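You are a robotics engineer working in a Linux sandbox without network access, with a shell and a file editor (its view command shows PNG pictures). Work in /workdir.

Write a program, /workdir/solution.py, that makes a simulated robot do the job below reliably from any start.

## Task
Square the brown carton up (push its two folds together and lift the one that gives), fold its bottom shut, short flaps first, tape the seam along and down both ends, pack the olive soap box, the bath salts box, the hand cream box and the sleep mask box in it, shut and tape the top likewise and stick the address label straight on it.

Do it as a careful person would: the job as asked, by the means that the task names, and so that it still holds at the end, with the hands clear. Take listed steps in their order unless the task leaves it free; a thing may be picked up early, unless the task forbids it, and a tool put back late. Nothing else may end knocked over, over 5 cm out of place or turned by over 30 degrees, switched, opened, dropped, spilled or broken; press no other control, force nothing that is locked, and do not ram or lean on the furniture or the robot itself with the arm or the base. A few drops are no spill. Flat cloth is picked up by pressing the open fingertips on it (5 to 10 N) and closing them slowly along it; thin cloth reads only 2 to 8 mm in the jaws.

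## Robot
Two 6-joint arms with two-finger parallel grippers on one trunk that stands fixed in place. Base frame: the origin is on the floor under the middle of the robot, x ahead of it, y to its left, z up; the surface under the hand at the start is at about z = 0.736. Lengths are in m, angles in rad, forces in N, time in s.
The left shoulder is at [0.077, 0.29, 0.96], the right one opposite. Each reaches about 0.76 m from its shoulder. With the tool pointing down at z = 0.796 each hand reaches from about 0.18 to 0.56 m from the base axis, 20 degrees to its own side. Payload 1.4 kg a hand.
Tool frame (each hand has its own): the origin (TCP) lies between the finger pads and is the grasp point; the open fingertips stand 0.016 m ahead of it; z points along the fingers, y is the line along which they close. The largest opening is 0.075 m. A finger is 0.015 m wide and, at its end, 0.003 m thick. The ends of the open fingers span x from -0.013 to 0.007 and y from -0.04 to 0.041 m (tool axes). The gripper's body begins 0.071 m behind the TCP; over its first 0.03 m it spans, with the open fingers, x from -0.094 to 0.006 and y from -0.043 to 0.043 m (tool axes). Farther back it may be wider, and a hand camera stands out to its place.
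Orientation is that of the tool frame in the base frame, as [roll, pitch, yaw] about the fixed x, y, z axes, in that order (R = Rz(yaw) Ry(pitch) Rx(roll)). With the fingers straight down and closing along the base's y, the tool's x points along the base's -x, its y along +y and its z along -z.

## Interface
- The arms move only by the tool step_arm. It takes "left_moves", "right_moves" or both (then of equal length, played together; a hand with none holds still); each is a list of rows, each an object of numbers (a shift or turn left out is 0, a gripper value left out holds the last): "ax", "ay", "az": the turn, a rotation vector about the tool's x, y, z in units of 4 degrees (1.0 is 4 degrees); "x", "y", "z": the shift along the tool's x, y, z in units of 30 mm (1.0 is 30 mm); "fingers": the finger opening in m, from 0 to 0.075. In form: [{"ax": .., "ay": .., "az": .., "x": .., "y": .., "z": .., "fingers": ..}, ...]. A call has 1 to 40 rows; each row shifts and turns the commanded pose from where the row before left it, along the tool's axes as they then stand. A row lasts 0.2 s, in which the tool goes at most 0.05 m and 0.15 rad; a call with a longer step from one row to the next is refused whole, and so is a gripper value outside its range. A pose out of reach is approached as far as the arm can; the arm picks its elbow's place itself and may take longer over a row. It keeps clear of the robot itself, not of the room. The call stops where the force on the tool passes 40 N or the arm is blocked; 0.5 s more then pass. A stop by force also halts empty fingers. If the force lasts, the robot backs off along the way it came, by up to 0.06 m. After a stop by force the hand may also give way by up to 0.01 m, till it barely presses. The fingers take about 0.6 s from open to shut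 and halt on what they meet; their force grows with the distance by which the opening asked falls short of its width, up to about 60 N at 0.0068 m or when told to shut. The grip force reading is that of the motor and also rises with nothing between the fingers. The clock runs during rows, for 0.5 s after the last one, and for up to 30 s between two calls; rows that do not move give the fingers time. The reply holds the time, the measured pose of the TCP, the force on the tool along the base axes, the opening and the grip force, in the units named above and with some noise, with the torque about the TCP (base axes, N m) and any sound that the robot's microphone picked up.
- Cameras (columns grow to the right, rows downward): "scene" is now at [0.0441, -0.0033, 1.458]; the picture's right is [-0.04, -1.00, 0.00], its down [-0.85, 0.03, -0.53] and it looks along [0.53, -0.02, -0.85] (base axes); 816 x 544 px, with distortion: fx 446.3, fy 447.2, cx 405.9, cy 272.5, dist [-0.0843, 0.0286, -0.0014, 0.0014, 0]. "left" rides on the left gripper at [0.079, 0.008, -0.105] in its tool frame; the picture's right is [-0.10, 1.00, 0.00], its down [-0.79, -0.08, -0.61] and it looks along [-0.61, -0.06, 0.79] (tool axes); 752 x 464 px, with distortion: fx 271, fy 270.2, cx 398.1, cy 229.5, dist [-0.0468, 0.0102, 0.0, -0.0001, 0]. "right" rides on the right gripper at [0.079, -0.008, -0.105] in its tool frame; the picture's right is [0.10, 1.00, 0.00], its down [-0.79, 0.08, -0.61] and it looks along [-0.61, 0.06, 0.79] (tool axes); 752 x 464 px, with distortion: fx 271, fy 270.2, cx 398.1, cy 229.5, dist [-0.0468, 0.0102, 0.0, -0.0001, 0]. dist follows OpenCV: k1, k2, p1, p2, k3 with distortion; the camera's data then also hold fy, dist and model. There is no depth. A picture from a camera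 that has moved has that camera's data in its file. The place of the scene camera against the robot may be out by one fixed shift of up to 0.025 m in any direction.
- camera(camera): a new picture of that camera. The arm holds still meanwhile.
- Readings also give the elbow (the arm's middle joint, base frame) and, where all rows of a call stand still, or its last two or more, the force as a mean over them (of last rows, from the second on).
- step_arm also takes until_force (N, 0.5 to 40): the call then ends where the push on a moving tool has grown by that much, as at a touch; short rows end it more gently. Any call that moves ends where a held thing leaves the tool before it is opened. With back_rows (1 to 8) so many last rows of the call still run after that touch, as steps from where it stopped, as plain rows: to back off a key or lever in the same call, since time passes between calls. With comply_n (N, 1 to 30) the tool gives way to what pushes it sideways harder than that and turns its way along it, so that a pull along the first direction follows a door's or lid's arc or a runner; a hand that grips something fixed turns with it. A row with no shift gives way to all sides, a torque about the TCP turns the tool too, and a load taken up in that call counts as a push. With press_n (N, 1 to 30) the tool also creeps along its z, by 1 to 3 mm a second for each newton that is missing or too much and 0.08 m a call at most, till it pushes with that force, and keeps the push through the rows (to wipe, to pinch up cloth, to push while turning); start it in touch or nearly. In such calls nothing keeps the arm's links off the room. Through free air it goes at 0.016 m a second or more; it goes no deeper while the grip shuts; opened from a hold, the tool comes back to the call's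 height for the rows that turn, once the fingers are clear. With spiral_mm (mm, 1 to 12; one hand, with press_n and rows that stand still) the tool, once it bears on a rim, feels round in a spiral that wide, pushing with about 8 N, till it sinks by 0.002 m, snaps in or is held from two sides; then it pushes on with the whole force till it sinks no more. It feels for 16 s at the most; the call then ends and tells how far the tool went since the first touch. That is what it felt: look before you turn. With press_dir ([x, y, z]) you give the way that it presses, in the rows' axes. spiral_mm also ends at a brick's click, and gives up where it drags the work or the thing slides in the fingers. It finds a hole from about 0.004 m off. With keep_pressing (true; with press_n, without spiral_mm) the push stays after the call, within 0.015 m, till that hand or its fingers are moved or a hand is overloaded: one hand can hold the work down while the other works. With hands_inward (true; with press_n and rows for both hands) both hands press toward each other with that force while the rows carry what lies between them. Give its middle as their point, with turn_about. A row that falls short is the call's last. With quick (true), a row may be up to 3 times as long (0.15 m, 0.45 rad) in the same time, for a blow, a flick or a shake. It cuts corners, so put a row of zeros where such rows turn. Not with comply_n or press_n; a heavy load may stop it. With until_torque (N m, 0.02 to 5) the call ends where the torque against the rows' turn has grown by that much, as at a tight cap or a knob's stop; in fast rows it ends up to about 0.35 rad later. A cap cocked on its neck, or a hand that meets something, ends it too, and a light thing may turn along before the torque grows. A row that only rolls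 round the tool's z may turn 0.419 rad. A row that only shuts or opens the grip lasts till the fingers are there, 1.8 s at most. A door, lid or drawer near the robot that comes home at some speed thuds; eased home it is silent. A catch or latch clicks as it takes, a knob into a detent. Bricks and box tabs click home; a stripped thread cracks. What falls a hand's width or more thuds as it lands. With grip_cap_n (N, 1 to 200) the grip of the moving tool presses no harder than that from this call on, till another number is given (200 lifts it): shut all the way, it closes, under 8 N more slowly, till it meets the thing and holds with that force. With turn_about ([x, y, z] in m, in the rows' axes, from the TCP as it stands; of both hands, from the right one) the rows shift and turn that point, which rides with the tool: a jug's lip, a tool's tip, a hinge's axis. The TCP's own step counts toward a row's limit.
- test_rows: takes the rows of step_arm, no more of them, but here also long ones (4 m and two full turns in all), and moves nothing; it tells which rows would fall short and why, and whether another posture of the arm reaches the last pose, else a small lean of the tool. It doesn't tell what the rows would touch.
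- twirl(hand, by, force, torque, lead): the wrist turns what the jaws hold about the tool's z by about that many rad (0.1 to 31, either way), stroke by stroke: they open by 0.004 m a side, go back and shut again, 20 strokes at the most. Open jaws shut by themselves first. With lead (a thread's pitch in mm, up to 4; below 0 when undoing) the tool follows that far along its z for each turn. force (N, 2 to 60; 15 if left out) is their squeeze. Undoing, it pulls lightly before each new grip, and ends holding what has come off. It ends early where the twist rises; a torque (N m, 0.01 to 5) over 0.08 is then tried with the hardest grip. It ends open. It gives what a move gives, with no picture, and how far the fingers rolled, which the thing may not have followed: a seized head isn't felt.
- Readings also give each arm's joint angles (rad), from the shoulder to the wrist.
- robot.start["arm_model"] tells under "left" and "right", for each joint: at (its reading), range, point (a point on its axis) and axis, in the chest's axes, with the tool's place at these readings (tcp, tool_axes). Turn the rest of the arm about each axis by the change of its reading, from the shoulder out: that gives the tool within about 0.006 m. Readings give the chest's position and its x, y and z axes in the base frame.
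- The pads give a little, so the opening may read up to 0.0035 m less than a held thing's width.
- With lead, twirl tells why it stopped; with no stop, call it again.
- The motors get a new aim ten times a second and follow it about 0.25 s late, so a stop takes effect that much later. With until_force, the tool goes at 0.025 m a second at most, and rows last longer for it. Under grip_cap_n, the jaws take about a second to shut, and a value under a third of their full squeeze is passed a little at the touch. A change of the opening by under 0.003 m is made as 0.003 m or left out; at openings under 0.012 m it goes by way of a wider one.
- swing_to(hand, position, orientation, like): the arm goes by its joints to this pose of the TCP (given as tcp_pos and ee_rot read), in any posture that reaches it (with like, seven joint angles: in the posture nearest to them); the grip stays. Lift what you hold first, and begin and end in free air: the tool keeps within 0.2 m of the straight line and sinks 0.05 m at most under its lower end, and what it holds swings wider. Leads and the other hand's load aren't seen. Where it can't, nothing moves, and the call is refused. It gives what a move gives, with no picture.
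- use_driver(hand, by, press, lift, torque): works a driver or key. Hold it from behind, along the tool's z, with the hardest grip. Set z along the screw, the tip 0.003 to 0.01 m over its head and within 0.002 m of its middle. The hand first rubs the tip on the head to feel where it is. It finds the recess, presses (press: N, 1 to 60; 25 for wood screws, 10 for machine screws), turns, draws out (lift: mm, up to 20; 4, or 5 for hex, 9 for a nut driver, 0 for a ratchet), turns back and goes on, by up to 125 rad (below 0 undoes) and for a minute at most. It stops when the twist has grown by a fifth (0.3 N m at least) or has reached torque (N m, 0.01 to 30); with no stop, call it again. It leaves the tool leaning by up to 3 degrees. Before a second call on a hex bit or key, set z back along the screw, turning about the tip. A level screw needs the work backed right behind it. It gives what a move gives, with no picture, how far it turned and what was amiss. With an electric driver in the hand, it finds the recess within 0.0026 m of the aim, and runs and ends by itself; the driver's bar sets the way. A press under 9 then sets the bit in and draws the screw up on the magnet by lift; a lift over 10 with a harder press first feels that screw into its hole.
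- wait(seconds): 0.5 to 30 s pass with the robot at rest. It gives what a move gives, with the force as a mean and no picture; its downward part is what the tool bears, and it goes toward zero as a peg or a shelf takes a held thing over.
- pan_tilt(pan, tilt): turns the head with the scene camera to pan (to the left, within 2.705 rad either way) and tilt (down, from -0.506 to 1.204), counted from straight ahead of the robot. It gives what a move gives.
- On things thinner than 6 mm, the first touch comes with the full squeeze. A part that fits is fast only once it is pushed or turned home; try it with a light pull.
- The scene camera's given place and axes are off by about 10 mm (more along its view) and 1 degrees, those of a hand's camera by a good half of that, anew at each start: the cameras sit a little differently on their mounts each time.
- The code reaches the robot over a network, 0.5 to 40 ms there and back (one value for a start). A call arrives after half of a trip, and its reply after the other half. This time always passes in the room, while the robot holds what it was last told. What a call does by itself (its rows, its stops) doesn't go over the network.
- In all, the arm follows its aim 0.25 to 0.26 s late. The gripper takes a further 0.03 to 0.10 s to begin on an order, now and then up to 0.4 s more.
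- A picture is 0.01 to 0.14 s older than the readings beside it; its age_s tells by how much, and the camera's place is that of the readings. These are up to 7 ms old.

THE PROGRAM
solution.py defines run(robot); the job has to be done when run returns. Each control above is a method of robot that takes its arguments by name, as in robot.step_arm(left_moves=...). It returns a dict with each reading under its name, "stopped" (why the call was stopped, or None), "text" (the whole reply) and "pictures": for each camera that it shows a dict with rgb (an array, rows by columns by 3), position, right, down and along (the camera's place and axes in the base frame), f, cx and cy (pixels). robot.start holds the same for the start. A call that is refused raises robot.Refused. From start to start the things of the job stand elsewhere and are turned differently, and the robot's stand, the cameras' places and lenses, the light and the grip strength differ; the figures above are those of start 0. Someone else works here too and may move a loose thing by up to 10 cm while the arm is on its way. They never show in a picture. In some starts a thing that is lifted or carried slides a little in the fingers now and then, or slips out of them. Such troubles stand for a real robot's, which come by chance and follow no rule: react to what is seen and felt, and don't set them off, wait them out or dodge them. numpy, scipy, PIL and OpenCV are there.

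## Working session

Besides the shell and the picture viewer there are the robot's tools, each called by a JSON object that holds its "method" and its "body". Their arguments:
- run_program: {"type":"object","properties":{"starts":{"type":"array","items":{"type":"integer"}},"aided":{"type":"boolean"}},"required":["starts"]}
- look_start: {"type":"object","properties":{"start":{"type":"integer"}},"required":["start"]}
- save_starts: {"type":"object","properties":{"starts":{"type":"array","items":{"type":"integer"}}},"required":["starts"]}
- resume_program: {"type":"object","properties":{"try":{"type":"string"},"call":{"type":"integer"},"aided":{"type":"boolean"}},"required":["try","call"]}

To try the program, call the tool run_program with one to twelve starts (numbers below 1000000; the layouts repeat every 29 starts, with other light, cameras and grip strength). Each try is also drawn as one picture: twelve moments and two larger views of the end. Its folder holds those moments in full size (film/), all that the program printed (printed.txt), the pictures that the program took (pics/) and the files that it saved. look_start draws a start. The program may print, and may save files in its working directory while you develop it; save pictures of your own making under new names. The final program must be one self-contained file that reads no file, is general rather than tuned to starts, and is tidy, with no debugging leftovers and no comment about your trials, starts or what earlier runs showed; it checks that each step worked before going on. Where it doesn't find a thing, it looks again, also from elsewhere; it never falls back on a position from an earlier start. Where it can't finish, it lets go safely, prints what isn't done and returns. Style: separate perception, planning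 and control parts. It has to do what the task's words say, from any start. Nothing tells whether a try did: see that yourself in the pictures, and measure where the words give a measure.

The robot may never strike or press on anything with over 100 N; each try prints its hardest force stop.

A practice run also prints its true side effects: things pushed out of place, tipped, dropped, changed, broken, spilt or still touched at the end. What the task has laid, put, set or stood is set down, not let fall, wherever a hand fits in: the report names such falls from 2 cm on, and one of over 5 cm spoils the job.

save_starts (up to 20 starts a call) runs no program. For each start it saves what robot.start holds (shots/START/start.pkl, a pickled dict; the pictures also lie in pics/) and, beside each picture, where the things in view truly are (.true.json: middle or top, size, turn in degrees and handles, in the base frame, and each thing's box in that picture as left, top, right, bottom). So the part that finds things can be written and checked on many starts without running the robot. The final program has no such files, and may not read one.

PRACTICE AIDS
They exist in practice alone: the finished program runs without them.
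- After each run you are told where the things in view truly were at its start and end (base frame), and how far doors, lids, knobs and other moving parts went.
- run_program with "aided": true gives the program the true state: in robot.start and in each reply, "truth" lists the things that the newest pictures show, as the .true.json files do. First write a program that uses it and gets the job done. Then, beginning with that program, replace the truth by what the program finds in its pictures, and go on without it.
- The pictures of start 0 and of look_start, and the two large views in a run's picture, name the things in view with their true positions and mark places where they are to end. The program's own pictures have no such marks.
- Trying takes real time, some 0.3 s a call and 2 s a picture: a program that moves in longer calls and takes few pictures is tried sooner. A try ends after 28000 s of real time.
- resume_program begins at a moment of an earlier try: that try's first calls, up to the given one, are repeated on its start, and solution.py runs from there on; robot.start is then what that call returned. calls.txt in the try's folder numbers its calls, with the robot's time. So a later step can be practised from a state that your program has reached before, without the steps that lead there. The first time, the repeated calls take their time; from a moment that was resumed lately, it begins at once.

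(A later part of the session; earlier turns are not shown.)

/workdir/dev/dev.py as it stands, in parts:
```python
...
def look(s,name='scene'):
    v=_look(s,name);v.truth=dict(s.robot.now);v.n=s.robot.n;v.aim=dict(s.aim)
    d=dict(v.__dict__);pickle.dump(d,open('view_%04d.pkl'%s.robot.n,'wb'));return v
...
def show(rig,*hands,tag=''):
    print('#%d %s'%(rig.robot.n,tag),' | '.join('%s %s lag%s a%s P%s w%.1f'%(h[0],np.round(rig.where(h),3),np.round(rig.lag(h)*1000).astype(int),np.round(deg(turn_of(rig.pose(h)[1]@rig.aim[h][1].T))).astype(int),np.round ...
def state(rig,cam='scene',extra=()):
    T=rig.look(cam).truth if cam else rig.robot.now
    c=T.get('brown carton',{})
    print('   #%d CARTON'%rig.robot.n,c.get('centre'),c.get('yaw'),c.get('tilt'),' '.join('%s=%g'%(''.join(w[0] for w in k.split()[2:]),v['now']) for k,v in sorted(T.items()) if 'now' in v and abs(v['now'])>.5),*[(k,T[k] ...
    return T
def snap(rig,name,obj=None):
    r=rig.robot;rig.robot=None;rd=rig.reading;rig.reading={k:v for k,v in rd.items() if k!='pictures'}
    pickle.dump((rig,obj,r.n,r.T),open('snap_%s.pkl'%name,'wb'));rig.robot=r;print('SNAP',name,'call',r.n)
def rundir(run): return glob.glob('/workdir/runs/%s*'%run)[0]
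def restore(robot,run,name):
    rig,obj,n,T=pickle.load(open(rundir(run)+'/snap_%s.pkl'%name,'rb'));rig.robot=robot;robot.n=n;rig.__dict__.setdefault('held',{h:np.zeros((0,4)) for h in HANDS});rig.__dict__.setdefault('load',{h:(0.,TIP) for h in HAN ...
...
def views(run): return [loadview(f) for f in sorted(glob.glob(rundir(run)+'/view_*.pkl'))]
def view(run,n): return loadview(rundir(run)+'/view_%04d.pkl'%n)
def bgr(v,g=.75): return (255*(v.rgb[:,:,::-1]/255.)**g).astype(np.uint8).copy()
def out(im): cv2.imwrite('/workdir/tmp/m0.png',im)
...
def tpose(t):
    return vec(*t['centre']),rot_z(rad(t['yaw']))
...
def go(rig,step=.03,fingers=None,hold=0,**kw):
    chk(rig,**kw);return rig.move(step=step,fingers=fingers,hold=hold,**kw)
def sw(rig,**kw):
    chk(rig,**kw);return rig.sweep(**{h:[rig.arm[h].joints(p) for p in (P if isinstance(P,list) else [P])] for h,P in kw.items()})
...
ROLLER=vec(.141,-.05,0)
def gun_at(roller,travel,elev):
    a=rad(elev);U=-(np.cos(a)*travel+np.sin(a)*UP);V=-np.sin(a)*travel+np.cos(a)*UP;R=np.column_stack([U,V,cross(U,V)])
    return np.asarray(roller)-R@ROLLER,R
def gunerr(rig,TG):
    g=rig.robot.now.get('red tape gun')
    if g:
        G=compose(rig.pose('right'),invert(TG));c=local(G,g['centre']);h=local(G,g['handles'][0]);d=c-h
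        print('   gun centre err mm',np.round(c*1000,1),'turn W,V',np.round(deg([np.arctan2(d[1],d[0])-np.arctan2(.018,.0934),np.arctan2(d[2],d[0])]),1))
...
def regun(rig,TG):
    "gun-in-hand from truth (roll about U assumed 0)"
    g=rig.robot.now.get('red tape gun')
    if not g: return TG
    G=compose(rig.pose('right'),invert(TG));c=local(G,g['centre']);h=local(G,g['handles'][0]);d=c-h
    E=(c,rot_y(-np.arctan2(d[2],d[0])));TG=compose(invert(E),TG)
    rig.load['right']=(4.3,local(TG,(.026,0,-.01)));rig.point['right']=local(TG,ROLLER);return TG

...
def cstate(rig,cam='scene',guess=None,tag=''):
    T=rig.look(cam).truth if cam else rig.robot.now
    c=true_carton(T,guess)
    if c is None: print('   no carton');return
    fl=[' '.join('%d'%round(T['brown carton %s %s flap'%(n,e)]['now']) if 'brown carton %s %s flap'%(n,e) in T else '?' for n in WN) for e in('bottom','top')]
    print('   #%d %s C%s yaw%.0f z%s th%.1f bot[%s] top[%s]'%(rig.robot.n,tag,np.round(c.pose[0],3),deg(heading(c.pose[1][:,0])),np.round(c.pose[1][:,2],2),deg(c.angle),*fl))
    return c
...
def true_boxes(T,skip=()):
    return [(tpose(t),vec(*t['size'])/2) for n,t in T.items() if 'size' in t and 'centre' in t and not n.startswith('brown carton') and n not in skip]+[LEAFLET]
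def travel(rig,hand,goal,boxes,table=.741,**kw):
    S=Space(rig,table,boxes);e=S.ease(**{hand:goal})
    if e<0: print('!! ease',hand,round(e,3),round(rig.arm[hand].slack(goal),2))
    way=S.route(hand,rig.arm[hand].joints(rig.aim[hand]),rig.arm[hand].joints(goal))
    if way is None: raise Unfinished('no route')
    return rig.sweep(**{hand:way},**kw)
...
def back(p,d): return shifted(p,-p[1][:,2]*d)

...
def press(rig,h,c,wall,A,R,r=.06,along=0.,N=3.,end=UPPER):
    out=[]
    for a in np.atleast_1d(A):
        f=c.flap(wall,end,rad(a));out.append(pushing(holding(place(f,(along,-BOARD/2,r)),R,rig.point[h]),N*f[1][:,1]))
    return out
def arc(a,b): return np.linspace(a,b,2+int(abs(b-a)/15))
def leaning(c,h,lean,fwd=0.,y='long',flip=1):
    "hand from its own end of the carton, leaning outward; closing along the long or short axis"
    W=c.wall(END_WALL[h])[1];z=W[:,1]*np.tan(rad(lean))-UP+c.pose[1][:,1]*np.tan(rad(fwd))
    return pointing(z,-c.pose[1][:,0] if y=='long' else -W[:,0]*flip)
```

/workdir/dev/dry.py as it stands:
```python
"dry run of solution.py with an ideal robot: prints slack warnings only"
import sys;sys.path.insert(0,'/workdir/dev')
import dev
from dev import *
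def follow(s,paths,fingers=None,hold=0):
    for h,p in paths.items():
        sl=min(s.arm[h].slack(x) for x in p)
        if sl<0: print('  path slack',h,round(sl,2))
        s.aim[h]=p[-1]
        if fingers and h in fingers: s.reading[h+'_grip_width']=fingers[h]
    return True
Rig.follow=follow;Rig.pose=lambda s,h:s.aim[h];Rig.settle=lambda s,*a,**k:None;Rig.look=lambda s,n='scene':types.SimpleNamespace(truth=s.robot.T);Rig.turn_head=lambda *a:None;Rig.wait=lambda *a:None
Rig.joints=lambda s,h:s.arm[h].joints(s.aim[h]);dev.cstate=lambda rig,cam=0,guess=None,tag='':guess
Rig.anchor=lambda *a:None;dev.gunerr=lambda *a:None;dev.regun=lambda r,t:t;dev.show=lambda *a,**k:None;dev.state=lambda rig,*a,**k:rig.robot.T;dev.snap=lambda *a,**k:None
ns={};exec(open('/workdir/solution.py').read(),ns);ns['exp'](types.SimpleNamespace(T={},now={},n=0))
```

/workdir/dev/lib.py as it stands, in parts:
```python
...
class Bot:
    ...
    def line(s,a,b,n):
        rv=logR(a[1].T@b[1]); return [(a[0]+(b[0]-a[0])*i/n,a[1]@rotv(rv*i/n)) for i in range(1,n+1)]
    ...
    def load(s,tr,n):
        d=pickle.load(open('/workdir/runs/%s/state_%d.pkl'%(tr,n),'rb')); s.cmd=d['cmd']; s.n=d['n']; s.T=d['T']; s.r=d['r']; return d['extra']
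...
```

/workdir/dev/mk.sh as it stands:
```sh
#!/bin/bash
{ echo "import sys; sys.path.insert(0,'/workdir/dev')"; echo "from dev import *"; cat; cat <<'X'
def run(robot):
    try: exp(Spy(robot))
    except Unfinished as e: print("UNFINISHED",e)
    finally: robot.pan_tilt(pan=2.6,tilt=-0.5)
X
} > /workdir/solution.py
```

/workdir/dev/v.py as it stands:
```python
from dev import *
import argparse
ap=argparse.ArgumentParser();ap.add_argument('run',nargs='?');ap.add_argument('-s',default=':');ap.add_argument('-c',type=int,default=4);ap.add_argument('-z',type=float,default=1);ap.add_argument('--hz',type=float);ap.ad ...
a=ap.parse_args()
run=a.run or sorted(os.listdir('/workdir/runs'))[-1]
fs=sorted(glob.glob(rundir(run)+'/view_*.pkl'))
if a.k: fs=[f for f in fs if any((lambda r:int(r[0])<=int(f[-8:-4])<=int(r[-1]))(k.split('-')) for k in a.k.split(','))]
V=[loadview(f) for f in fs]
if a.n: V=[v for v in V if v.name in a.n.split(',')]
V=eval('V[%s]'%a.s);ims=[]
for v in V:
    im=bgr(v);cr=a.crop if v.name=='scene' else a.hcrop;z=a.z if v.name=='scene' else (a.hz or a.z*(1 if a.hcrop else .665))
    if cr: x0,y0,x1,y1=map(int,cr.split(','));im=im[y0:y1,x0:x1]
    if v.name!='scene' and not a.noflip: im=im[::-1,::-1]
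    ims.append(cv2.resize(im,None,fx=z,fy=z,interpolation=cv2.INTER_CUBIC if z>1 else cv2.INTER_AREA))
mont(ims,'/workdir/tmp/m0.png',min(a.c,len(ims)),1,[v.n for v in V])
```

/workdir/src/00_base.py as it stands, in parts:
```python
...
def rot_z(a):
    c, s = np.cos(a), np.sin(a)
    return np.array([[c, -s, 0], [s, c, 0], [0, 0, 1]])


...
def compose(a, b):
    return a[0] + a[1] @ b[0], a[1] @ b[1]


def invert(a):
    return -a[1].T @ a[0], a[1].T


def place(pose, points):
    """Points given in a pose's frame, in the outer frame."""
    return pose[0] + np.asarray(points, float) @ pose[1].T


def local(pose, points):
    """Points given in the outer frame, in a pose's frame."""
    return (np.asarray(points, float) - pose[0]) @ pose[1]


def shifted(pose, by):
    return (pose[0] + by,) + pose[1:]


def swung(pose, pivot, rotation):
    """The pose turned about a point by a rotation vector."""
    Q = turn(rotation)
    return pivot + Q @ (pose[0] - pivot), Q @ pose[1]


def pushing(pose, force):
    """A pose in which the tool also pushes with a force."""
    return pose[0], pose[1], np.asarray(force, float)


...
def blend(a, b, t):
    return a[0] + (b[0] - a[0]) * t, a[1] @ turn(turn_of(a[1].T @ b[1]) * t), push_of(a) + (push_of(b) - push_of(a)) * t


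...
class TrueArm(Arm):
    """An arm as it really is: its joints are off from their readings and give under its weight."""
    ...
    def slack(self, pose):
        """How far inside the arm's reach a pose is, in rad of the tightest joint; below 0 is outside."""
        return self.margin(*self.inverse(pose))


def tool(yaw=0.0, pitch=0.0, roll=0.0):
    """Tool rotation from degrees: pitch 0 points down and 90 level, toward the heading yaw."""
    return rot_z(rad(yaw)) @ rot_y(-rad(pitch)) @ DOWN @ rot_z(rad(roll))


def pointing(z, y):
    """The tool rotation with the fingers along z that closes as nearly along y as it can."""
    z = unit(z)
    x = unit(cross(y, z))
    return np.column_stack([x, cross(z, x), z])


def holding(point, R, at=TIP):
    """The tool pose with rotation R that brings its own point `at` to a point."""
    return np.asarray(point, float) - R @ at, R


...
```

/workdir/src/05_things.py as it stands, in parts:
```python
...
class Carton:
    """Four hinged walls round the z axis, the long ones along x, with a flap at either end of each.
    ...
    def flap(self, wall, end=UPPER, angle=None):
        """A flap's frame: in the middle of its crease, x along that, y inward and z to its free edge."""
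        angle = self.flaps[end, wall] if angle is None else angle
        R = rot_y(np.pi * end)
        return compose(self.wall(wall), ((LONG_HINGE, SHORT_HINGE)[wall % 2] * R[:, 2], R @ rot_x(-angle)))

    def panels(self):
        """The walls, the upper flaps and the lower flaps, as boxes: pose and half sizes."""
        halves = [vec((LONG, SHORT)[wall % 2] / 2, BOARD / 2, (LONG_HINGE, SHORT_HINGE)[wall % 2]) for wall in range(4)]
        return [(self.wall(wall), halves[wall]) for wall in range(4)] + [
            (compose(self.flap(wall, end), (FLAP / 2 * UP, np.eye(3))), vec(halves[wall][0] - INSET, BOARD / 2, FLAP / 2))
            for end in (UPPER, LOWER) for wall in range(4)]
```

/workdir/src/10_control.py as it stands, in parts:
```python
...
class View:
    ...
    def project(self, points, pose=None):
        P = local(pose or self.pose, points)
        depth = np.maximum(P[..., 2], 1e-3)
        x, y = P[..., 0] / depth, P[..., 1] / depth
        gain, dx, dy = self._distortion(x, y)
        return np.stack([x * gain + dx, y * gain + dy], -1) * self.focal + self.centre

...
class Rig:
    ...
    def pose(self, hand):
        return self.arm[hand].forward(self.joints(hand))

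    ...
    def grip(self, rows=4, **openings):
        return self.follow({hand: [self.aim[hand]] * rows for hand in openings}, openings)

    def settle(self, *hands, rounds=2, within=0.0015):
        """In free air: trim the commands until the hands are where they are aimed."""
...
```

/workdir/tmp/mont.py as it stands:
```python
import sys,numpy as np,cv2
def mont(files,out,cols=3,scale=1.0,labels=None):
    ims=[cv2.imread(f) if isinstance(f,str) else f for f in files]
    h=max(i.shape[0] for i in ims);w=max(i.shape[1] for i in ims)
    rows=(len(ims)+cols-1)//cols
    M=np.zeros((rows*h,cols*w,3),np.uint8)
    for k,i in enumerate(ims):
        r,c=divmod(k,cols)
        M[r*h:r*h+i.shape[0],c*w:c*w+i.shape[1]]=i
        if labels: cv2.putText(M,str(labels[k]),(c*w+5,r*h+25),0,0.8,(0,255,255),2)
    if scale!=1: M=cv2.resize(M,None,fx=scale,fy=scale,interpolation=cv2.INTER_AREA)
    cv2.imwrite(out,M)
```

View /workdir/tmp/m0.png

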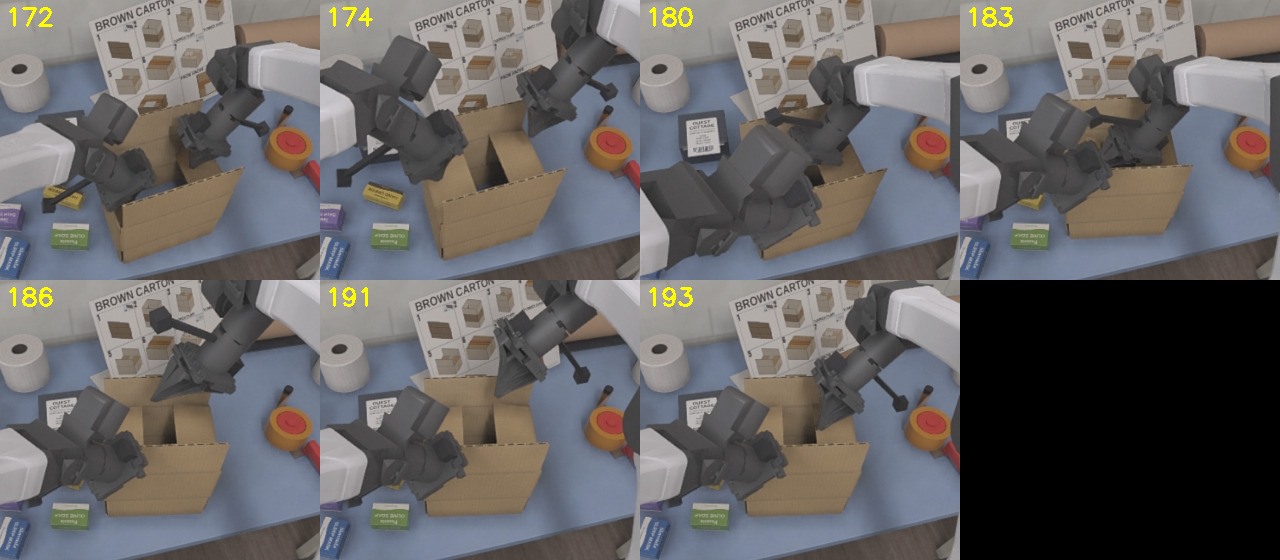

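```bash
cd /workdir && dev/mk.sh <<'E'
def exp(robot):
    rig,(F,c)=restore(robot,'037','held');table=F[0][2];O=true_boxes(robot.T)
    def st(cam=None): show(rig);return cstate(rig,cam,guess=c)
    def off(h,v): go(rig,step=.02,**{h:shifted(rig.aim[h][:2],vec(*v))})
    def G(a,t=rad(25)):
        return compose(c.flap(NEAR,UPPER,rad(a)),(vec(-.095,0,.066),pointing((np.cos(t),0,-np.sin(t)),Y)))
    print(G(0)[1][:,0]);rig.grip(left=.04)
    travel(rig,'left',back(G(0),.05),O+c.panels());rig.settle('left');go(rig,step=.015,left=G(0));rig.grip(left=0)
    go(rig,step=.02,left=[G(a) for a in arc(10,68)]);st('scene')
    off('right',(0.005,-.03,.13));c=st()
    RR=leaning(c,'right',45,5,'short')
    travel(rig,'right',press(rig,'right',c,FAR,-25,RR,.07,-.03,0)[0],O+c.panels());rig.settle('right')
    go(rig,step=.008,right=press(rig,'right',c,FAR,arc(-10,40),RR,.065,-.03,2));st('scene')
    go(rig,step=.008,right=press(rig,'right',c,FAR,arc(50,90),RR,.065,-.03,6));c=st('scene')
    rig.grip(left=.014);go(rig,step=.02,left=back(rig.aim['left'],.06));rig.grip(left=.034);c=st()
    RL=leaning(c,'left',45,0,'short');rig.point['left']=vec(0,-.017,.016);print(RL[:,1])
    travel(rig,'left',press(rig,'left',c,NEAR,5,RL,.1,-.075,0)[0],O+c.panels());rig.settle('left')
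    go(rig,step=.008,left=press(rig,'left',c,NEAR,15,RL,.068,-.075,0)+press(rig,'left',c,NEAR,arc(30,90),RL,.064,-.075,3)+press(rig,'left',c,NEAR,90,RL,.064,-.075,10));st('scene')
    off('right',(0,-.06,.1));c=st('scene');snap(rig,'shut',(F,c))
E
python3 dev/dry.py
```

```text
[-0.0566  0.4185 -0.9064]
[ 0.9959  0.0905 -0.0005]
```

{"method": "resume_program", "body": {"try": "037_start14", "call": 180, "aided": true}}

```text
start 14: the program ran to its end; ended at 420 s after 27 calls; force stops 0; side effects: supply carton front bottom is still touched; picture: runs/038_start14/film.png
truly, at the start (base frame, m): brown carton middle [0.415, -0.135, 0.743], turned -92.0 degrees; olive soap box middle [0.365, 0.076, 0.757], turned 79.0 degrees; brown carton inside top [0.371, -0.133, 0.824], turned -92.0 degrees; bath salts box middle [0.437, 0.221, 0.763], turned 77.0 degrees; hand cream box middle [0.474, 0.082, 0.757], turned 60.0 degrees; sleep mask box middle [0.337, 0.208, 0.755], turned 159.0 degrees; address label middle [0.608, 0.067, 0.816], turned -90.0 degrees; brown carton left bottom flap middle [0.329, -0.101, 0.749], turned to 0.0 degrees (shut 90.0, open 0.0); brown carton front bottom flap middle [0.324, -0.131, 0.743], turned to 0.0 degrees (shut 90.0, open 0.0); brown carton left wall middle [0.416, -0.104, 0.749], turned to 2.0 degrees (shut 90.0, open 0.0); brown carton back bottom flap middle [0.318, -0.291, 0.752], turned to 0.0 degrees (shut 90.0, open 0.0); brown carton back wall middle [0.409, -0.294, 0.752], turned to 178.0 degrees (shut 90.0, open 0.0); brown carton left top flap middle [0.504, -0.108, 0.749], turned to 0.0 degrees (shut 90.0, open 0.0); twine spool middle [0.407, 0.32, 0.786], turned -87.0 degrees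; brown carton front top flap middle [0.507, -0.138, 0.743], turned to 0.0 degrees (shut 90.0, open 0.0); brown carton back top flap middle [0.5, -0.298, 0.752], turned to 0.0 degrees (shut 90.0, open 0.0)
truly, at the end (base frame, m): brown carton middle [0.295, -0.052, 0.872], turned -114.0 degrees; olive soap box middle [0.368, 0.084, 0.757], turned 74.0 degrees; hand cream box middle [0.474, 0.082, 0.757], turned 60.0 degrees; address label middle [0.608, 0.067, 0.817], turned -90.0 degrees; brown carton left bottom flap middle [0.396, -0.022, 0.919], turned to 90.0 degrees (shut 90.0, open 0.0); brown carton left wall middle [0.414, 0.014, 0.872], turned to 87.9 degrees (shut 90.0, open 0.0); brown carton front bottom flap middle [0.332, -0.069, 0.923], turned to 90.3 degrees (shut 90.0, open 0.0); brown carton back bottom flap middle [0.424, -0.116, 0.958], turned to 29.6 degrees (shut 90.0, open 0.0); brown carton back wall middle [0.442, -0.124, 0.872], turned to 92.1 degrees (shut 90.0, open 0.0); brown carton left top flap middle [0.414, 0.013, 0.785], turned to 1.1 degrees (shut 90.0, open 0.0); brown carton right bottom flap middle [0.341, -0.154, 0.919], turned to 90.0 degrees (shut 90.0, open 0.0); brown carton front top flap middle [0.295, -0.053, 0.781], turned to 0.9 degrees (shut 90.0, open 0.0); brown carton back top flap middle [0.442, -0.124, 0.781], turned to 0.3 degrees (shut 90.0, open 0.0); brown carton right wall middle [0.323, -0.19, 0.872], turned to 87.9 degrees (shut 90.0, open 0.0); brown carton right top flap middle [0.323, -0.19, 0.785], turned to 0.2 degrees (shut 90.0, open 0.0); label feeder middle [0.634, 0.067, 0.778], turned -90.0 degrees
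truly, parts that move: brown carton left bottom flap turns from 90 (shut) to 0 (open) degrees: 0 at the start, 0 to 146.3 on the way, 90 at the end; brown carton front bottom flap turns from 90 (shut) to 0 (open) degrees: 0 at the start, -0.7 to 90.3 on the way, 90.3 at the end; brown carton left wall turns from 90 (shut) to 0 (open) degrees: 2 at the start, 2 to 90.4 on the way, 87.9 at the end; brown carton back bottom flap turns from 90 (shut) to 0 (open) degrees: 0 at the start, -0.8 to 62.1 on the way, 29.6 at the end; brown carton back wall turns from 90 (shut) to 0 (open) degrees: 178 at the start, 89.6 to 178 on the way, 92.1 at the end; brown carton left top flap turns from 90 (shut) to 0 (open) degrees: 0 at the start, -0.1 to 1.1 on the way, 1.1 at the end; brown carton front top flap turns from 90 (shut) to 0 (open) degrees: 0 at the start, 0 to 1.5 on the way, 0.9 at the end; brown carton back top flap turns from 90 (shut) to 0 (open) degrees: 0 at the start, -0.8 to 0.8 on the way, 0.3 at the end
[-0.0566  0.4185 -0.9064]
#187  l [ 0.348 -0.051  0.944] lag[-5  0 -1] a[-1 -1 -2] P[ 1  2 -1] w2.6 | r [ 0.421 -0.076  0.902] lag[7 1 3] a[ 0 -1  0] P[-1 -1 -1] w0.0
   #188  C[ 0.391 -0.13   0.878] yaw-83 z[0.02 0.03 1.  ] th90.4 bot[66 103 -1 110] top[? ? -1 0]
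#189  l [ 0.349 -0.049  0.945] lag[-4  2  0] a[-1  0 -2] P[ 1  1 -1] w2.6 | r [ 0.42  -0.108  1.035] lag[ 1 -1  6] a[0 0 0] P[0 0 0] w0.0
   #189  C[ 0.392 -0.13   0.879] yaw-83 z[0.03 0.04 1.  ] th88.9 bot[66 88 -1 89] top[1 ? ? 0]
#193  l [ 0.345 -0.049  0.943] lag[-8  2 -2] a[-1  1 -2] P[ 3 -1  1] w2.6 | r [ 0.463 -0.151  0.999] lag[22  2 19] a[ 1 -7  0] P[-4  0 -2] w0.0
   #194  C[ 0.387 -0.13   0.877] yaw-84 z[0.03 0.02 1.  ] th88.2 bot[67 88 14 89] top[1 ? ? 0]
#195  l [ 0.344 -0.05   0.941] lag[-9  1 -4] a[ 0  2 -2] P[3 0 1] w2.6 | r [ 0.437 -0.158  0.948] lag[22 -1 17] a[ 0 -7  0] P[-2  1 -7] w0.0
   #196  C[ 0.386 -0.13   0.875] yaw-84 z[0.03 0.   1.  ] th87.7 bot[68 89 62 89] top[? ? 0 0]
#199  l [0.37  0.005 0.956] lag[ 1 -1  1] a[-1  1  0] P[-1  3 -1] w34.0 | r [ 0.422 -0.166  0.935] lag[ 7 -9  3] a[-3 -3  0] P[-1  1 -4] w0.0
   #199  C[ 0.368 -0.088  0.872] yaw-113 z[ 0. -0.  1.] th87.6 bot[44 88 30 89] top[? ? 0 1]
[ 0.9046 -0.4262 -0.0003]
#203  l [ 0.382 -0.006  0.926] lag[0 2 1] a[ 0 -1  0] P[ 1  1 -7] w34.0 | r [ 0.421 -0.167  0.934] lag[  7 -10   2] a[-3 -3  0] P[-1  2 -4] w0.0
   #204  C[ 0.369 -0.088  0.872] yaw-114 z[-0.  0.  1.] th88.0 bot[90 90 30 90] top[? ? 0 1]
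#205  l [ 0.382 -0.006  0.926] lag[0 2 1] a[ 0 -1  0] P[ 1  1 -7] w34.0 | r [ 0.419 -0.219  1.038] lag[ 5 -2  7] a[-1 -3  0] P[0 0 0] w0.0
   #206  C[ 0.368 -0.088  0.872] yaw-114 z[0. 0. 1.] th87.9 bot[90 90 30 90] top[1 ? 0 1]
SNAP shut call 206
```

```bash
cd /workdir && python3 dev/v.py -c 5 --crop 280,80,580,360
```

```text
(no output)
```

View /workdir/tmp/m0.png

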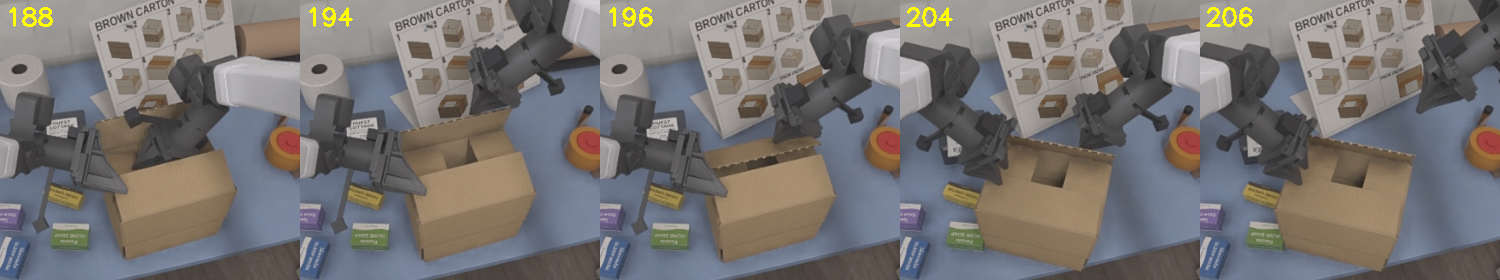

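```bash
cd /workdir && ls runs/012*/ runs/011*/ | head -40; cat runs/012*/solution.py 2>/dev/null | head -40; cat > tmp/gunreach.py <<'E'
import sys;sys.path.insert(0,'/workdir/dev')
from dev import *
rig,(F,TG),n,T=pickle.load(open(rundir('012')+'/snap_held.pkl','rb'));print(TG)
A=TrueArm('right')
for top in (.927,.846):
  for cx,cy,yaw in [(.39,-.13,-90),(.45,-.2,-90),(.5,-.2,-90),(.45,-.2,-70),(.45,-.2,-110),(.45,-.3,-90)]:
    C=(vec(cx,cy,top),rot_z(rad(yaw)));tr=-C[1][:,0];s=''
    for nm,p in [('w1',(.127,0,-.05)),('c1',(.12,0,.01)),('mid',(0,0,.0125)),('c2',(-.12,0,.01)),('w2',(-.127,0,-.05))]:
        ok=[e for e in range(-60,200,5) if A.slack(compose(gun_at(place(C,p),tr,e),TG))>.03]
        s+=' %s %s'%(nm,(ok[0],ok[-1]) if ok else None)
    print(top,cx,cy,yaw,s)
E
python3 tmp/gunreach.py
```

```text
runs/011_start14/:
calls.txt
film.png
printed.txt
snap_gripped.pkl
solution.py
view_0045.pkl
view_0049.pkl
view_0051.pkl
view_0053.pkl
view_0055.pkl
view_0057.pkl

runs/012_start14/:
calls.txt
film.png
printed.txt
snap_held.pkl
solution.py
view_0055.pkl
view_0059.pkl
view_0067.pkl
view_0071.pkl
view_0073.pkl
view_0075.pkl
view_0077.pkl
import sys; sys.path.insert(0,'/workdir/dev')
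from dev import *
def exp(robot):
    rig,(carton,G)=restore(robot,'011','gripped')
    P=rig.aim['right'];piv=place(G,(.04,.01,0));P2=swung(P,piv,UP*rad(22))
    go(rig,right=[shifted(P,UP*.012),shifted(blend(P,P2,.5),UP*.012),shifted(P2,UP*.012),P2],step=.01);rig.grip(right=.06)
    go(rig,right=shifted(P2,UP*.08));T=state(rig,'right',['red tape gun']);g=T['red tape gun'];G=tpose(g)
    P=(place(G,(-.06,-.018,-.003)),tool(g['yaw']+180,0));print(np.round(deg(rig.arm['right'].joints(P))))
    sw(rig,right=shifted(P,UP*.08));rig.settle('right');rig.look('right')
    go(rig,right=P,step=.015);rig.settle('right');rig.grip(right=0.0);show(rig,'right')
    go(rig,right=shifted(P,UP*.2),step=.02);show(rig,'right');rig.settle('right');T=state(rig,'right',['red tape gun'])
    TG=compose(invert(G),P)
    H=lambda r,e:compose(gun_at(r,Y,e),TG)
    sw(rig,right=H(vec(.42,-.2,.85),60));show(rig,'right');rig.settle('right');show(rig,'right');print(deg(rig.trim['right']))
    T=state(rig,'scene',['red tape gun']);print(T.get('red tape gun'))
    snap(rig,'held',(carton,TG))
    r=vec(.42,-.2,.86)
    for eye in [(.52,-.05,.9),(.3,-.05,.87),(.42,-.03,.86)]:
        sw(rig,left=look_pose(rig,'left',r,vec(*eye)+vec(0,.08,.05)));rig.look('left')
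def run(robot):
    exp(Spy(robot))
(array([-0.06 , -0.018, -0.003]), array([[ 1.,  0.,  0.],
       [ 0., -1.,  0.],
       [ 0.,  0., -1.]]))
0.927 0.39 -0.13 -90  w1 (5, 150) c1 (-10, 165) mid (-25, 160) c2 (-25, 155) w2 (-25, 145)
0.927 0.45 -0.2 -90  w1 (10, 165) c1 (-5, 175) mid (-25, 165) c2 (-25, 160) w2 (-25, 145)
0.927 0.5 -0.2 -90  w1 (5, 175) c1 (-10, 185) mid (-25, 170) c2 (-25, 165) w2 (-25, 150)
0.927 0.45 -0.2 -70  w1 (20, 195) c1 (5, 195) mid (-5, 180) c2 (-25, 165) w2 (-15, 150)
0.927 0.45 -0.2 -110  w1 (-5, 145) c1 (-20, 160) mid (-25, 155) c2 (15, 160) w2 (20, 145)
0.927 0.45 -0.3 -90  w1 (20, 190) c1 (0, 195) mid (-10, 175) c2 (-25, 165) w2 (-25, 150)
0.846 0.39 -0.13 -90  w1 (35, 120) c1 (10, 140) mid (-25, 130) c2 (-25, 140) w2 (-10, 120)
0.846 0.45 -0.2 -90  w1 (35, 135) c1 (15, 155) mid (-15, 145) c2 (-25, 140) w2 (-25, 125)
0.846 0.5 -0.2 -90  w1 (30, 150) c1 (5, 165) mid (-25, 150) c2 (-25, 145) w2 (-25, 130)
0.846 0.45 -0.2 -70  w1 (40, 195) c1 (25, 195) mid (15, 160) c2 (-10, 145) w2 (5, 125)
0.846 0.45 -0.2 -110  w1 (20, 110) c1 (-5, 140) mid (-25, 130) c2 (15, 140) w2 (20, 125)
0.846 0.45 -0.3 -90  w1 (40, 180) c1 (25, 185) mid (10, 155) c2 (-20, 140) w2 (-15, 125)
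```

```bash
cd /workdir && cat > tmp/gunv.py <<'E'
import sys;sys.path.insert(0,'/workdir/dev')
from dev import *
ims=[]
for r,n in [('011',45),('012',55)]:
    v=view(r,n);G=tpose(v.truth['red tape gun'])
    u,w=np.meshgrid(np.arange(-.18,.18,.0005),np.arange(.09,-.09,-.0005))
    p=v.project(place(G,np.stack([u,w,0*u+.026],-1))).astype(np.float32);im=cv2.remap(bgr(v),p,None,cv2.INTER_CUBIC)
    for k in range(-3,4): cv2.line(im,(360+k*100,0),(360+k*100,8),(0,0,0));
    for k in range(-1,2): cv2.line(im,(0,180+k*100),(8,180+k*100),(0,0,0))
    ims.append(im)
out(np.hstack(ims))
E
python3 tmp/gunv.py
```

```text
(no output)
```

View /workdir/tmp/m0.png

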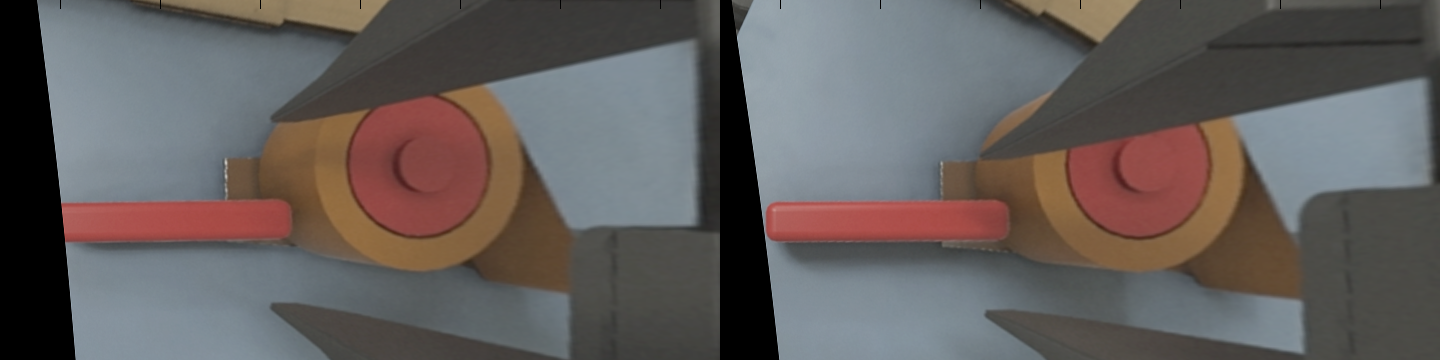

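```bash
cd /workdir && ls runs; cat > tmp/gunv.py <<'E'
import sys;sys.path.insert(0,'/workdir/dev')
from dev import *
best=[]
for r in ['%03d'%i for i in range(6,21)]:
    try: V=views(r)
    except Exception as e: continue
    for v in V:
        g=v.truth.get('red tape gun')
        if g and v.name!='scene': print(r,v.n,v.name,np.round(v.pose[0]-g['centre'],2),g['tilt'])
E
python3 tmp/gunv.py | tail -30
```

```text
003_start0
004_start0
005_start0
006_start0
007_start0
007_start7
008_start14
009_start14
010_start14
011_start14
012_start14
013_start14
014_start14
015_start14
016_start14
017_start14
018_start14
019_start14
020_start14
021_start14
022_start14
023_start14
024_start14
025_start14
026_start14
027_start14
028_start14
029_start14
030_start14
031_start14
032_start14
033_start14
034_start14
035_start14
036_start14
037_start14
038_start14
013 88 left [-0.16  0.54  0.15] 0
014 76 left [-0.08  0.26 -0.05] 95
014 80 left [-0.15  0.21 -0.03] 94
014 84 left [-0.06  0.24  0.07] 94
014 88 left [-0.12  0.23  0.06] 90
015 76 left [-0.14  0.25 -0.09] 97
015 81 left [-0.15  0.25 -0.05] 99
015 83 left [-0.15  0.22 -0.05] 99
015 85 left [-0.15  0.2  -0.05] 99
015 87 left [-0.15  0.2  -0.05] 99
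015 89 left [-0.15  0.2  -0.05] 99
015 91 left [-0.16  0.19 -0.06] 101
015 93 left [-0.16  0.18 -0.07] 103
017 78 left [-0.04  0.38 -0.12] 98
017 83 left [-0.04  0.38 -0.07] 96
017 85 left [-0.03  0.36 -0.07] 96
017 87 left [-0.03  0.32 -0.07] 96
017 89 left [-0.04  0.31 -0.11] 97
017 92 left [-0.03  0.31 -0.03] 95
017 95 left [-0.04  0.27 -0.07] 97
018 72 right [-0.12 -0.   -0.03] 96
018 77 right [-0.12  0.01 -0.03] 97
018 84 left [-0.07  0.39 -0.04] 88
018 87 left [-0.07  0.34 -0.08] 90
018 90 left [-0.07  0.38 -0.01] 89
018 93 left [-0.07  0.33 -0.05] 90
018 96 left [-0.07  0.32  0.02] 89
018 99 left [-0.07  0.28 -0.01] 89
019 52 left [-0.14  0.56  0.07] 0
019 53 right [-0.16  0.05  0.1 ] 0
```

```bash
cd /workdir && python3 dev/v.py 013 -c 3 --hz .62 -s :9 -n left,right; cat runs/013*/solution.py | head -30
```

```text
import sys; sys.path.insert(0,'/workdir/dev')
from dev import *
def exp(robot):
    rig,(carton,TG)=restore(robot,'012','held')
    H=lambda r,e,t=Y:compose(gun_at(r,t,e),TG)
    r=vec(.42,-.06,.9)
    sw(rig,right=H(vec(.42,-.15,.88),100))
    for e,eye,t in [(130,(.36,.08,.93),Y),(180,(.33,.04,.97),Y),(180,(.3,-.01,.92),unit([.5,1,0])),(200,(.42,.03,1.0),Y),(160,(.31,.03,.9),unit([.4,1,0]))]:
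        sw(rig,right=H(r,e,t));rig.settle('right',rounds=1)
        sw(rig,left=look_pose(rig,'left',r,r+(vec(*eye)-r)*1.15,.45));rig.look('left');show(rig)
    rig.look()
def run(robot):
    exp(Spy(robot))
```

View /workdir/tmp/m0.png

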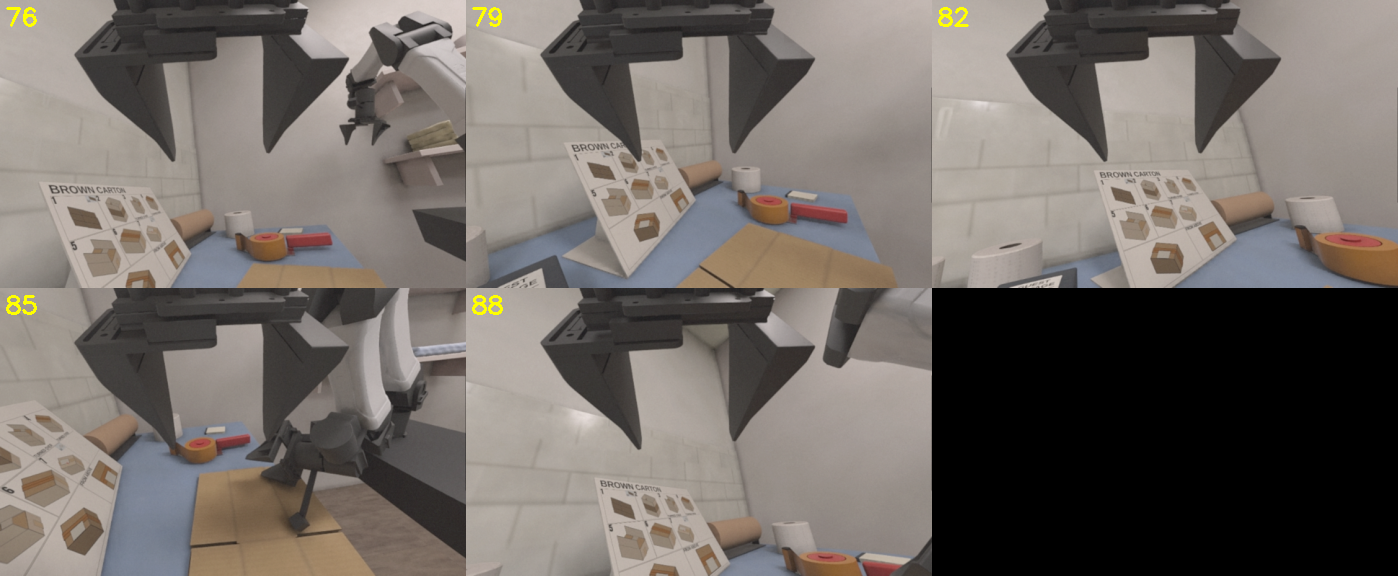

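```bash
cd /workdir && dev/mk.sh <<'E'
def exp(robot):
    rig,(F,c)=restore(robot,'037','held');table=F[0][2];O=true_boxes(robot.T)
    def st(cam=None): show(rig);return cstate(rig,cam,guess=c)
    def off(h,v): go(rig,step=.02,**{h:shifted(rig.aim[h][:2],vec(*v))})
    def G(h,a,N=0):
        t=rad(25 if h=='left' else 45)
        return pushing(compose(c.flap(NEAR if h=='left' else FAR,UPPER,rad(a)),(vec(-.1,0,.07),pointing((np.cos(t),0,-np.sin(t)),Y))),-N*UP)
    rig.grip(left=.04)
    travel(rig,'left',back(G('left',0),.05),O+c.panels());rig.settle('left');go(rig,step=.015,left=G('left',0));rig.grip(left=0)
    go(rig,step=.02,left=[G('left',a,2) for a in arc(10,45)]);st()
    off('right',(0.005,-.03,.13));c=st();rig.grip(right=.04)
    travel(rig,'right',back(G('right',0),.05),O+c.panels());rig.settle('right');go(rig,step=.015,right=G('right',0));rig.grip(right=0)
    go(rig,step=.02,right=[G('right',a,2) for a in arc(10,45)]);st('scene')
    c0=c;c=Carton((vec(.43,-.19,c.pose[0][2]),rot_z(rad(-85))),c.angle)
    go(rig,step=.01,**{h:[shifted(rig.aim[h][:2],.01*UP),shifted(G(h,45),.01*UP),G(h,45,2)] for h in HANDS});st()
    go(rig,step=.02,hold=10,**{h:[G(h,a,3) for a in arc(55,80)] for h in HANDS});st('scene')
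    go(rig,step=.02,**{h:[G(h,a,0) for a in arc(65,42)] for h in HANDS});rig.grip(left=.035,right=.035)
    go(rig,step=.02,**{h:back(rig.aim[h],.06) for h in HANDS});c=st('scene');snap(rig,'longs',(F,c))
    O=true_boxes(robot.T,['red tape gun'])+c.panels();g=robot.T['red tape gun'];GG=tpose(g);rig.grip(right=.06)
    P=(place(GG,(-.075,-.018,-.003)),tool(g['yaw'],0))
    travel(rig,'right',shifted(P,UP*.08),O);rig.settle('right');go(rig,right=P,step=.015);rig.grip(right=.028)
    P2=swung(P,place(GG,(.04,.01,0)),UP*rad(24));go(rig,right=[blend(P,P2,.5),P2],step=.01);rig.grip(right=.06)
    go(rig,right=shifted(P2,UP*.08));g=state(rig,'right',['red tape gun'])['red tape gun'];GG=tpose(g)
    P=(place(GG,(-.06,-.018,-.003)),tool(g['yaw']+180,0))
    travel(rig,'right',shifted(P,UP*.08),O);rig.settle('right');go(rig,right=P,step=.015);rig.settle('right');rig.grip(right=0.0)
    TG=compose(invert(GG),P);rig.load['right']=(4.3,local(TG,(.026,0,-.01)));rig.point['right']=local(TG,ROLLER)
    go(rig,right=shifted(P,UP*.2),step=.025)
    sw(rig,right=compose(gun_at(place(c.pose,(.19,0,0.01)),-c.pose[1][:,0],110),TG));rig.settle('right');rig.look();gunerr(rig,TG);TG=regun(rig,TG)
    RL=leaning(c,'left',45,0,'short');rig.grip(left=.075)
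    H=lambda z,N=0:pushing(holding(place(c.pose,(-.075,0,.0525+z)),RL),-N*UP)
    travel(rig,'left',H(.08),O);rig.settle('left');go(rig,step=.01,left=H(.04,5));st()
    go(rig,step=.01,left=H(0,12),fingers=dict(left=.035));c=st('scene');snap(rig,'ready',(F,c,TG))
E
python3 dev/dry.py
```

```text
!! ease right -0.055 -0.55
  path slack right -0.55
!! slack right -0.09 [ 0.486 -0.222  0.993] [  -1.   40.   52.   97.   46. -102.]
  path slack right -0.35
  path slack right -0.09
!! slack right -0.23 [ 0.449 -0.335  1.006] [ -24.    7.  104.   62.   32. -133.]
  path slack right -0.23
  path slack right -0.23
  path slack right -0.12
!! ease right -0.03 -0.3
  path slack right -0.3
!! slack right -0.3 [ 0.419 -0.54   0.767] [-39.  40. 102.  39.  90. 133.]
  path slack right -0.3
  path slack right -0.3
!! slack right -0.3 [ 0.419 -0.54   0.967] [-39.  26.  75.  79.  90. 133.]
  path slack right -0.3
  path slack right -0.2
```

```bash
cd /workdir && python3 - <<'E'
s=open('solution.py').read()
s=s.replace("-np.sin(t)),Y)))","-np.sin(t)),Y*SIDE[h])))")
s=s.replace("travel(rig,'right',back(G('right',0),.05),O+c.panels());rig.settle('right');go(rig,step=.015,right=G('right',0))","P=(G('right',0)[0],G('right',18)[1]);travel(rig,'right',shifted(P,-.045*G('right',0)[1][:,2]),O+c.panels());rig.settle('right');go(rig,step=.015,right=P)")
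open('solution.py','w').write(s)
E
python3 dev/dry.py
```

```text
!! ease right -0.03 -0.3
  path slack right -0.3
!! slack right -0.3 [ 0.419 -0.54   0.767] [-39.  40. 102.  39.  90. 133.]
  path slack right -0.3
  path slack right -0.3
!! slack right -0.3 [ 0.419 -0.54   0.967] [-39.  26.  75.  79.  90. 133.]
  path slack right -0.3
  path slack right -0.2
```

{"method": "resume_program", "body": {"try": "037_start14", "call": 180, "aided": true}}

```text
start 14: the program ran to its end; ended at 458 s after 53 calls; force stops 0; side effects: supply carton back bottom is still touched; supply carton front bottom is still touched; tape gun is still touched; picture: runs/039_start14/film.png
truly, at the start (base frame, m): brown carton middle [0.415, -0.135, 0.743], turned -92.0 degrees; olive soap box middle [0.365, 0.076, 0.757], turned 79.0 degrees; brown carton inside top [0.371, -0.133, 0.824], turned -92.0 degrees; bath salts box middle [0.437, 0.221, 0.763], turned 77.0 degrees; hand cream box middle [0.474, 0.082, 0.757], turned 60.0 degrees; sleep mask box middle [0.337, 0.208, 0.755], turned 159.0 degrees; address label middle [0.608, 0.067, 0.816], turned -90.0 degrees; brown carton left bottom flap middle [0.329, -0.101, 0.749], turned to 0.0 degrees (shut 90.0, open 0.0); brown carton front bottom flap middle [0.324, -0.131, 0.743], turned to 0.0 degrees (shut 90.0, open 0.0); brown carton left wall middle [0.416, -0.104, 0.749], turned to 2.0 degrees (shut 90.0, open 0.0); brown carton back bottom flap middle [0.318, -0.291, 0.752], turned to 0.0 degrees (shut 90.0, open 0.0); brown carton back wall middle [0.409, -0.294, 0.752], turned to 178.0 degrees (shut 90.0, open 0.0); brown carton left top flap middle [0.504, -0.108, 0.749], turned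 to 0.0 degrees (shut 90.0, open 0.0); twine spool middle [0.407, 0.32, 0.786], turned -87.0 degrees; brown carton front top flap middle [0.507, -0.138, 0.743], turned to 0.0 degrees (shut 90.0, open 0.0); brown carton back top flap middle [0.5, -0.298, 0.752], turned to 0.0 degrees (shut 90.0, open 0.0)
truly, at the end (base frame, m): brown carton middle [0.355, -0.189, 0.872], turned -86.0 degrees; brown carton inside top [0.437, -0.183, 0.917], turned -86.0 degrees; brown carton left bottom flap middle [0.43, -0.115, 0.919], turned to 90.0 degrees (shut 90.0, open 0.0); brown carton left wall middle [0.428, -0.075, 0.872], turned to 87.6 degrees (shut 90.0, open 0.0); red tape gun middle [0.46, -0.469, 1.005], turned 90.0 degrees; brown carton front bottom flap middle [0.396, -0.186, 0.923], turned to 90.3 degrees (shut 90.0, open 0.0); brown carton back bottom flap middle [0.478, -0.186, 0.923], turned to 90.1 degrees (shut 90.0, open 0.0); brown carton back wall middle [0.519, -0.183, 0.872], turned to 92.4 degrees (shut 90.0, open 0.0); brown carton right bottom flap middle [0.444, -0.257, 0.919], turned to 90.0 degrees (shut 90.0, open 0.0); brown carton front top flap middle [0.355, -0.189, 0.781], turned to 0.2 degrees (shut 90.0, open 0.0); brown carton back top flap middle [0.518, -0.183, 0.781], turned to 1.5 degrees (shut 90.0, open 0.0); brown carton right wall middle [0.446, -0.298, 0.872], turned to 87.6 degrees (shut 90.0, open 0.0); brown carton right top flap middle [0.446, -0.298, 0.785], turned to 0.2 degrees (shut 90.0, open 0.0); leaflet middle [0.801, -0.246, 0.874], turned -68.0 degrees; note pad middle [0.462, -0.748, 0.747], turned -95.0 degrees
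truly, parts that move: brown carton left bottom flap turns from 90 (shut) to 0 (open) degrees: 0 at the start, 0 to 108.5 on the way, 90 at the end; brown carton front bottom flap turns from 90 (shut) to 0 (open) degrees: 0 at the start, -0.7 to 90.3 on the way, 90.3 at the end; brown carton left wall turns from 90 (shut) to 0 (open) degrees: 2 at the start, 2 to 89.4 on the way, 87.6 at the end; brown carton back bottom flap turns from 90 (shut) to 0 (open) degrees: 0 at the start, -0.8 to 90.1 on the way, 90.1 at the end; brown carton back wall turns from 90 (shut) to 0 (open) degrees: 178 at the start, 90.6 to 178 on the way, 92.4 at the end; brown carton left top flap turns from 90 (shut) to 0 (open) degrees: 0 at the start, -0.1 to 0 on the way, -0.1 at the end; brown carton front top flap turns from 90 (shut) to 0 (open) degrees: 0 at the start, -0.9 to 0.9 on the way, 0.2 at the end; brown carton back top flap turns from 90 (shut) to 0 (open) degrees: 0 at the start, 0 to 1.8 on the way, 1.5 at the end
#187  l [ 0.34  -0.047  0.959] lag[-2  0 -9] a[ 0  1 -1] P[ 1  2 -1] w2.6 | r [ 0.417 -0.077  0.902] lag[3 0 3] a[-1  0  0] P[ 0  0 -1] w0.0
   #187  C[ 0.394 -0.13   0.873] yaw-82 z[-0.  0.  1.] th87.6 bot[45 95 -1 108] top[1 ? 2 0]
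#188  l [ 0.34  -0.047  0.959] lag[-2  0 -9] a[0 1 0] P[ 0  3 -1] w2.6 | r [ 0.421 -0.108  1.035] lag[ 2 -1  6] a[1 0 0] P[0 1 0] w0.0
   #188  C[ 0.394 -0.13   0.873] yaw-82 z[-0.  0.  1.] th87.6 bot[45 84 -1 89] top[1 ? 2 0]
#195  l [ 0.346 -0.047  0.96 ] lag[ 4  1 -8] a[0 0 0] P[ 0  2 -1] w2.6 | r [ 0.447 -0.215  0.968] lag[1 1 3] a[0 0 0] P[ 0 -1 -2] w2.6
   #196  C[ 0.4   -0.127  0.872] yaw-82 z[0. 0. 1.] th89.4 bot[44 87 45 87] top[? 0 ? 0]
#197  l [ 0.385 -0.104  0.959] lag[ 0  0 -9] a[0 0 0] P[ 0  2 -1] w2.6 | r [ 0.478 -0.279  0.967] lag[0 0 3] a[-1  1 -1] P[ 2  0 -1] w2.6
   #197  C[ 0.435 -0.187  0.872] yaw-85 z[0. 0. 1.] th89.3 bot[45 87 44 87] top[? 0 ? 0]
#198  l [ 0.405 -0.1    0.932] lag[ 2  3 -2] a[-1 -3  0] P[ 0  1 -4] w3.0 | r [ 0.465 -0.282  0.937] lag[ 2 -2  4] a[ 1  3 -1] P[1 0 1] w3.3
   #199  C[ 0.439 -0.186  0.872] yaw-86 z[-0. -0.  1.] th87.5 bot[77 89 75 89] top[? 0 ? 0]
#202  l [ 0.397 -0.047  0.98 ] lag[ 2  2 -9] a[0 1 0] P[0 1 0] w34.8 | r [ 0.457 -0.324  0.999] lag[ 1 -2  1] a[-1 -1  0] P[0 0 0] w34.8
   #203  C[ 0.437 -0.186  0.872] yaw-85 z[0. 0. 1.] th87.6 bot[41 89 40 89] top[? 0 ? 0]
SNAP longs call 203
   #213 CARTON [0.355, -0.19, 0.872] -86.0 90 bbf=40 bw=92.4 fbf=41 lbf=88.6 lw=87.6 rbf=88.6 ('red tape gun', [0.483, -0.529, 0.77], 22.0, 0)
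!! ease right -0.001 -0.01
!! slack right -0.01 [ 0.434 -0.568  0.767] [-41.  47.  89.  45.  90. 117.]
!! slack right -0.01 [ 0.434 -0.568  0.967] [-41.  37.  59.  85.  90. 117.]
   gun centre err mm [-5.2 -3.  -0.6] turn W,V [-0.7 -1.9]
#230  l [ 0.431 -0.109  0.964] lag[ 0  2 -1] a[1 0 0] P[ 0  0 -3] w74.7 | r [ 0.457 -0.374  0.889] lag[-1  0  1] a[0 0 0] P[ 3  1 -3] w21.8
   #230  C[ 0.437 -0.187  0.872] yaw-85 z[-0.  0.  1.] th87.6 bot[53 89 51 89] top[? ? ? 0]
#231  l [ 0.43  -0.109  0.927] lag[-1  3  2] a[ 1 -1  0] P[ -1   1 -10] w34.0 | r [ 0.457 -0.374  0.889] lag[-1  0  1] a[0 0 0] P[ 2  1 -2] w21.8
   #232  C[ 0.437 -0.186  0.872] yaw-85 z[0. 0. 1.] th87.6 bot[90 90 90 90] top[0 ? ? 0]
SNAP ready call 232
```

```bash
cd /workdir; python3 dev/v.py -c 4 -n scene -s=-4: --crop 320,60,700,360
```

```text
(no output)
```

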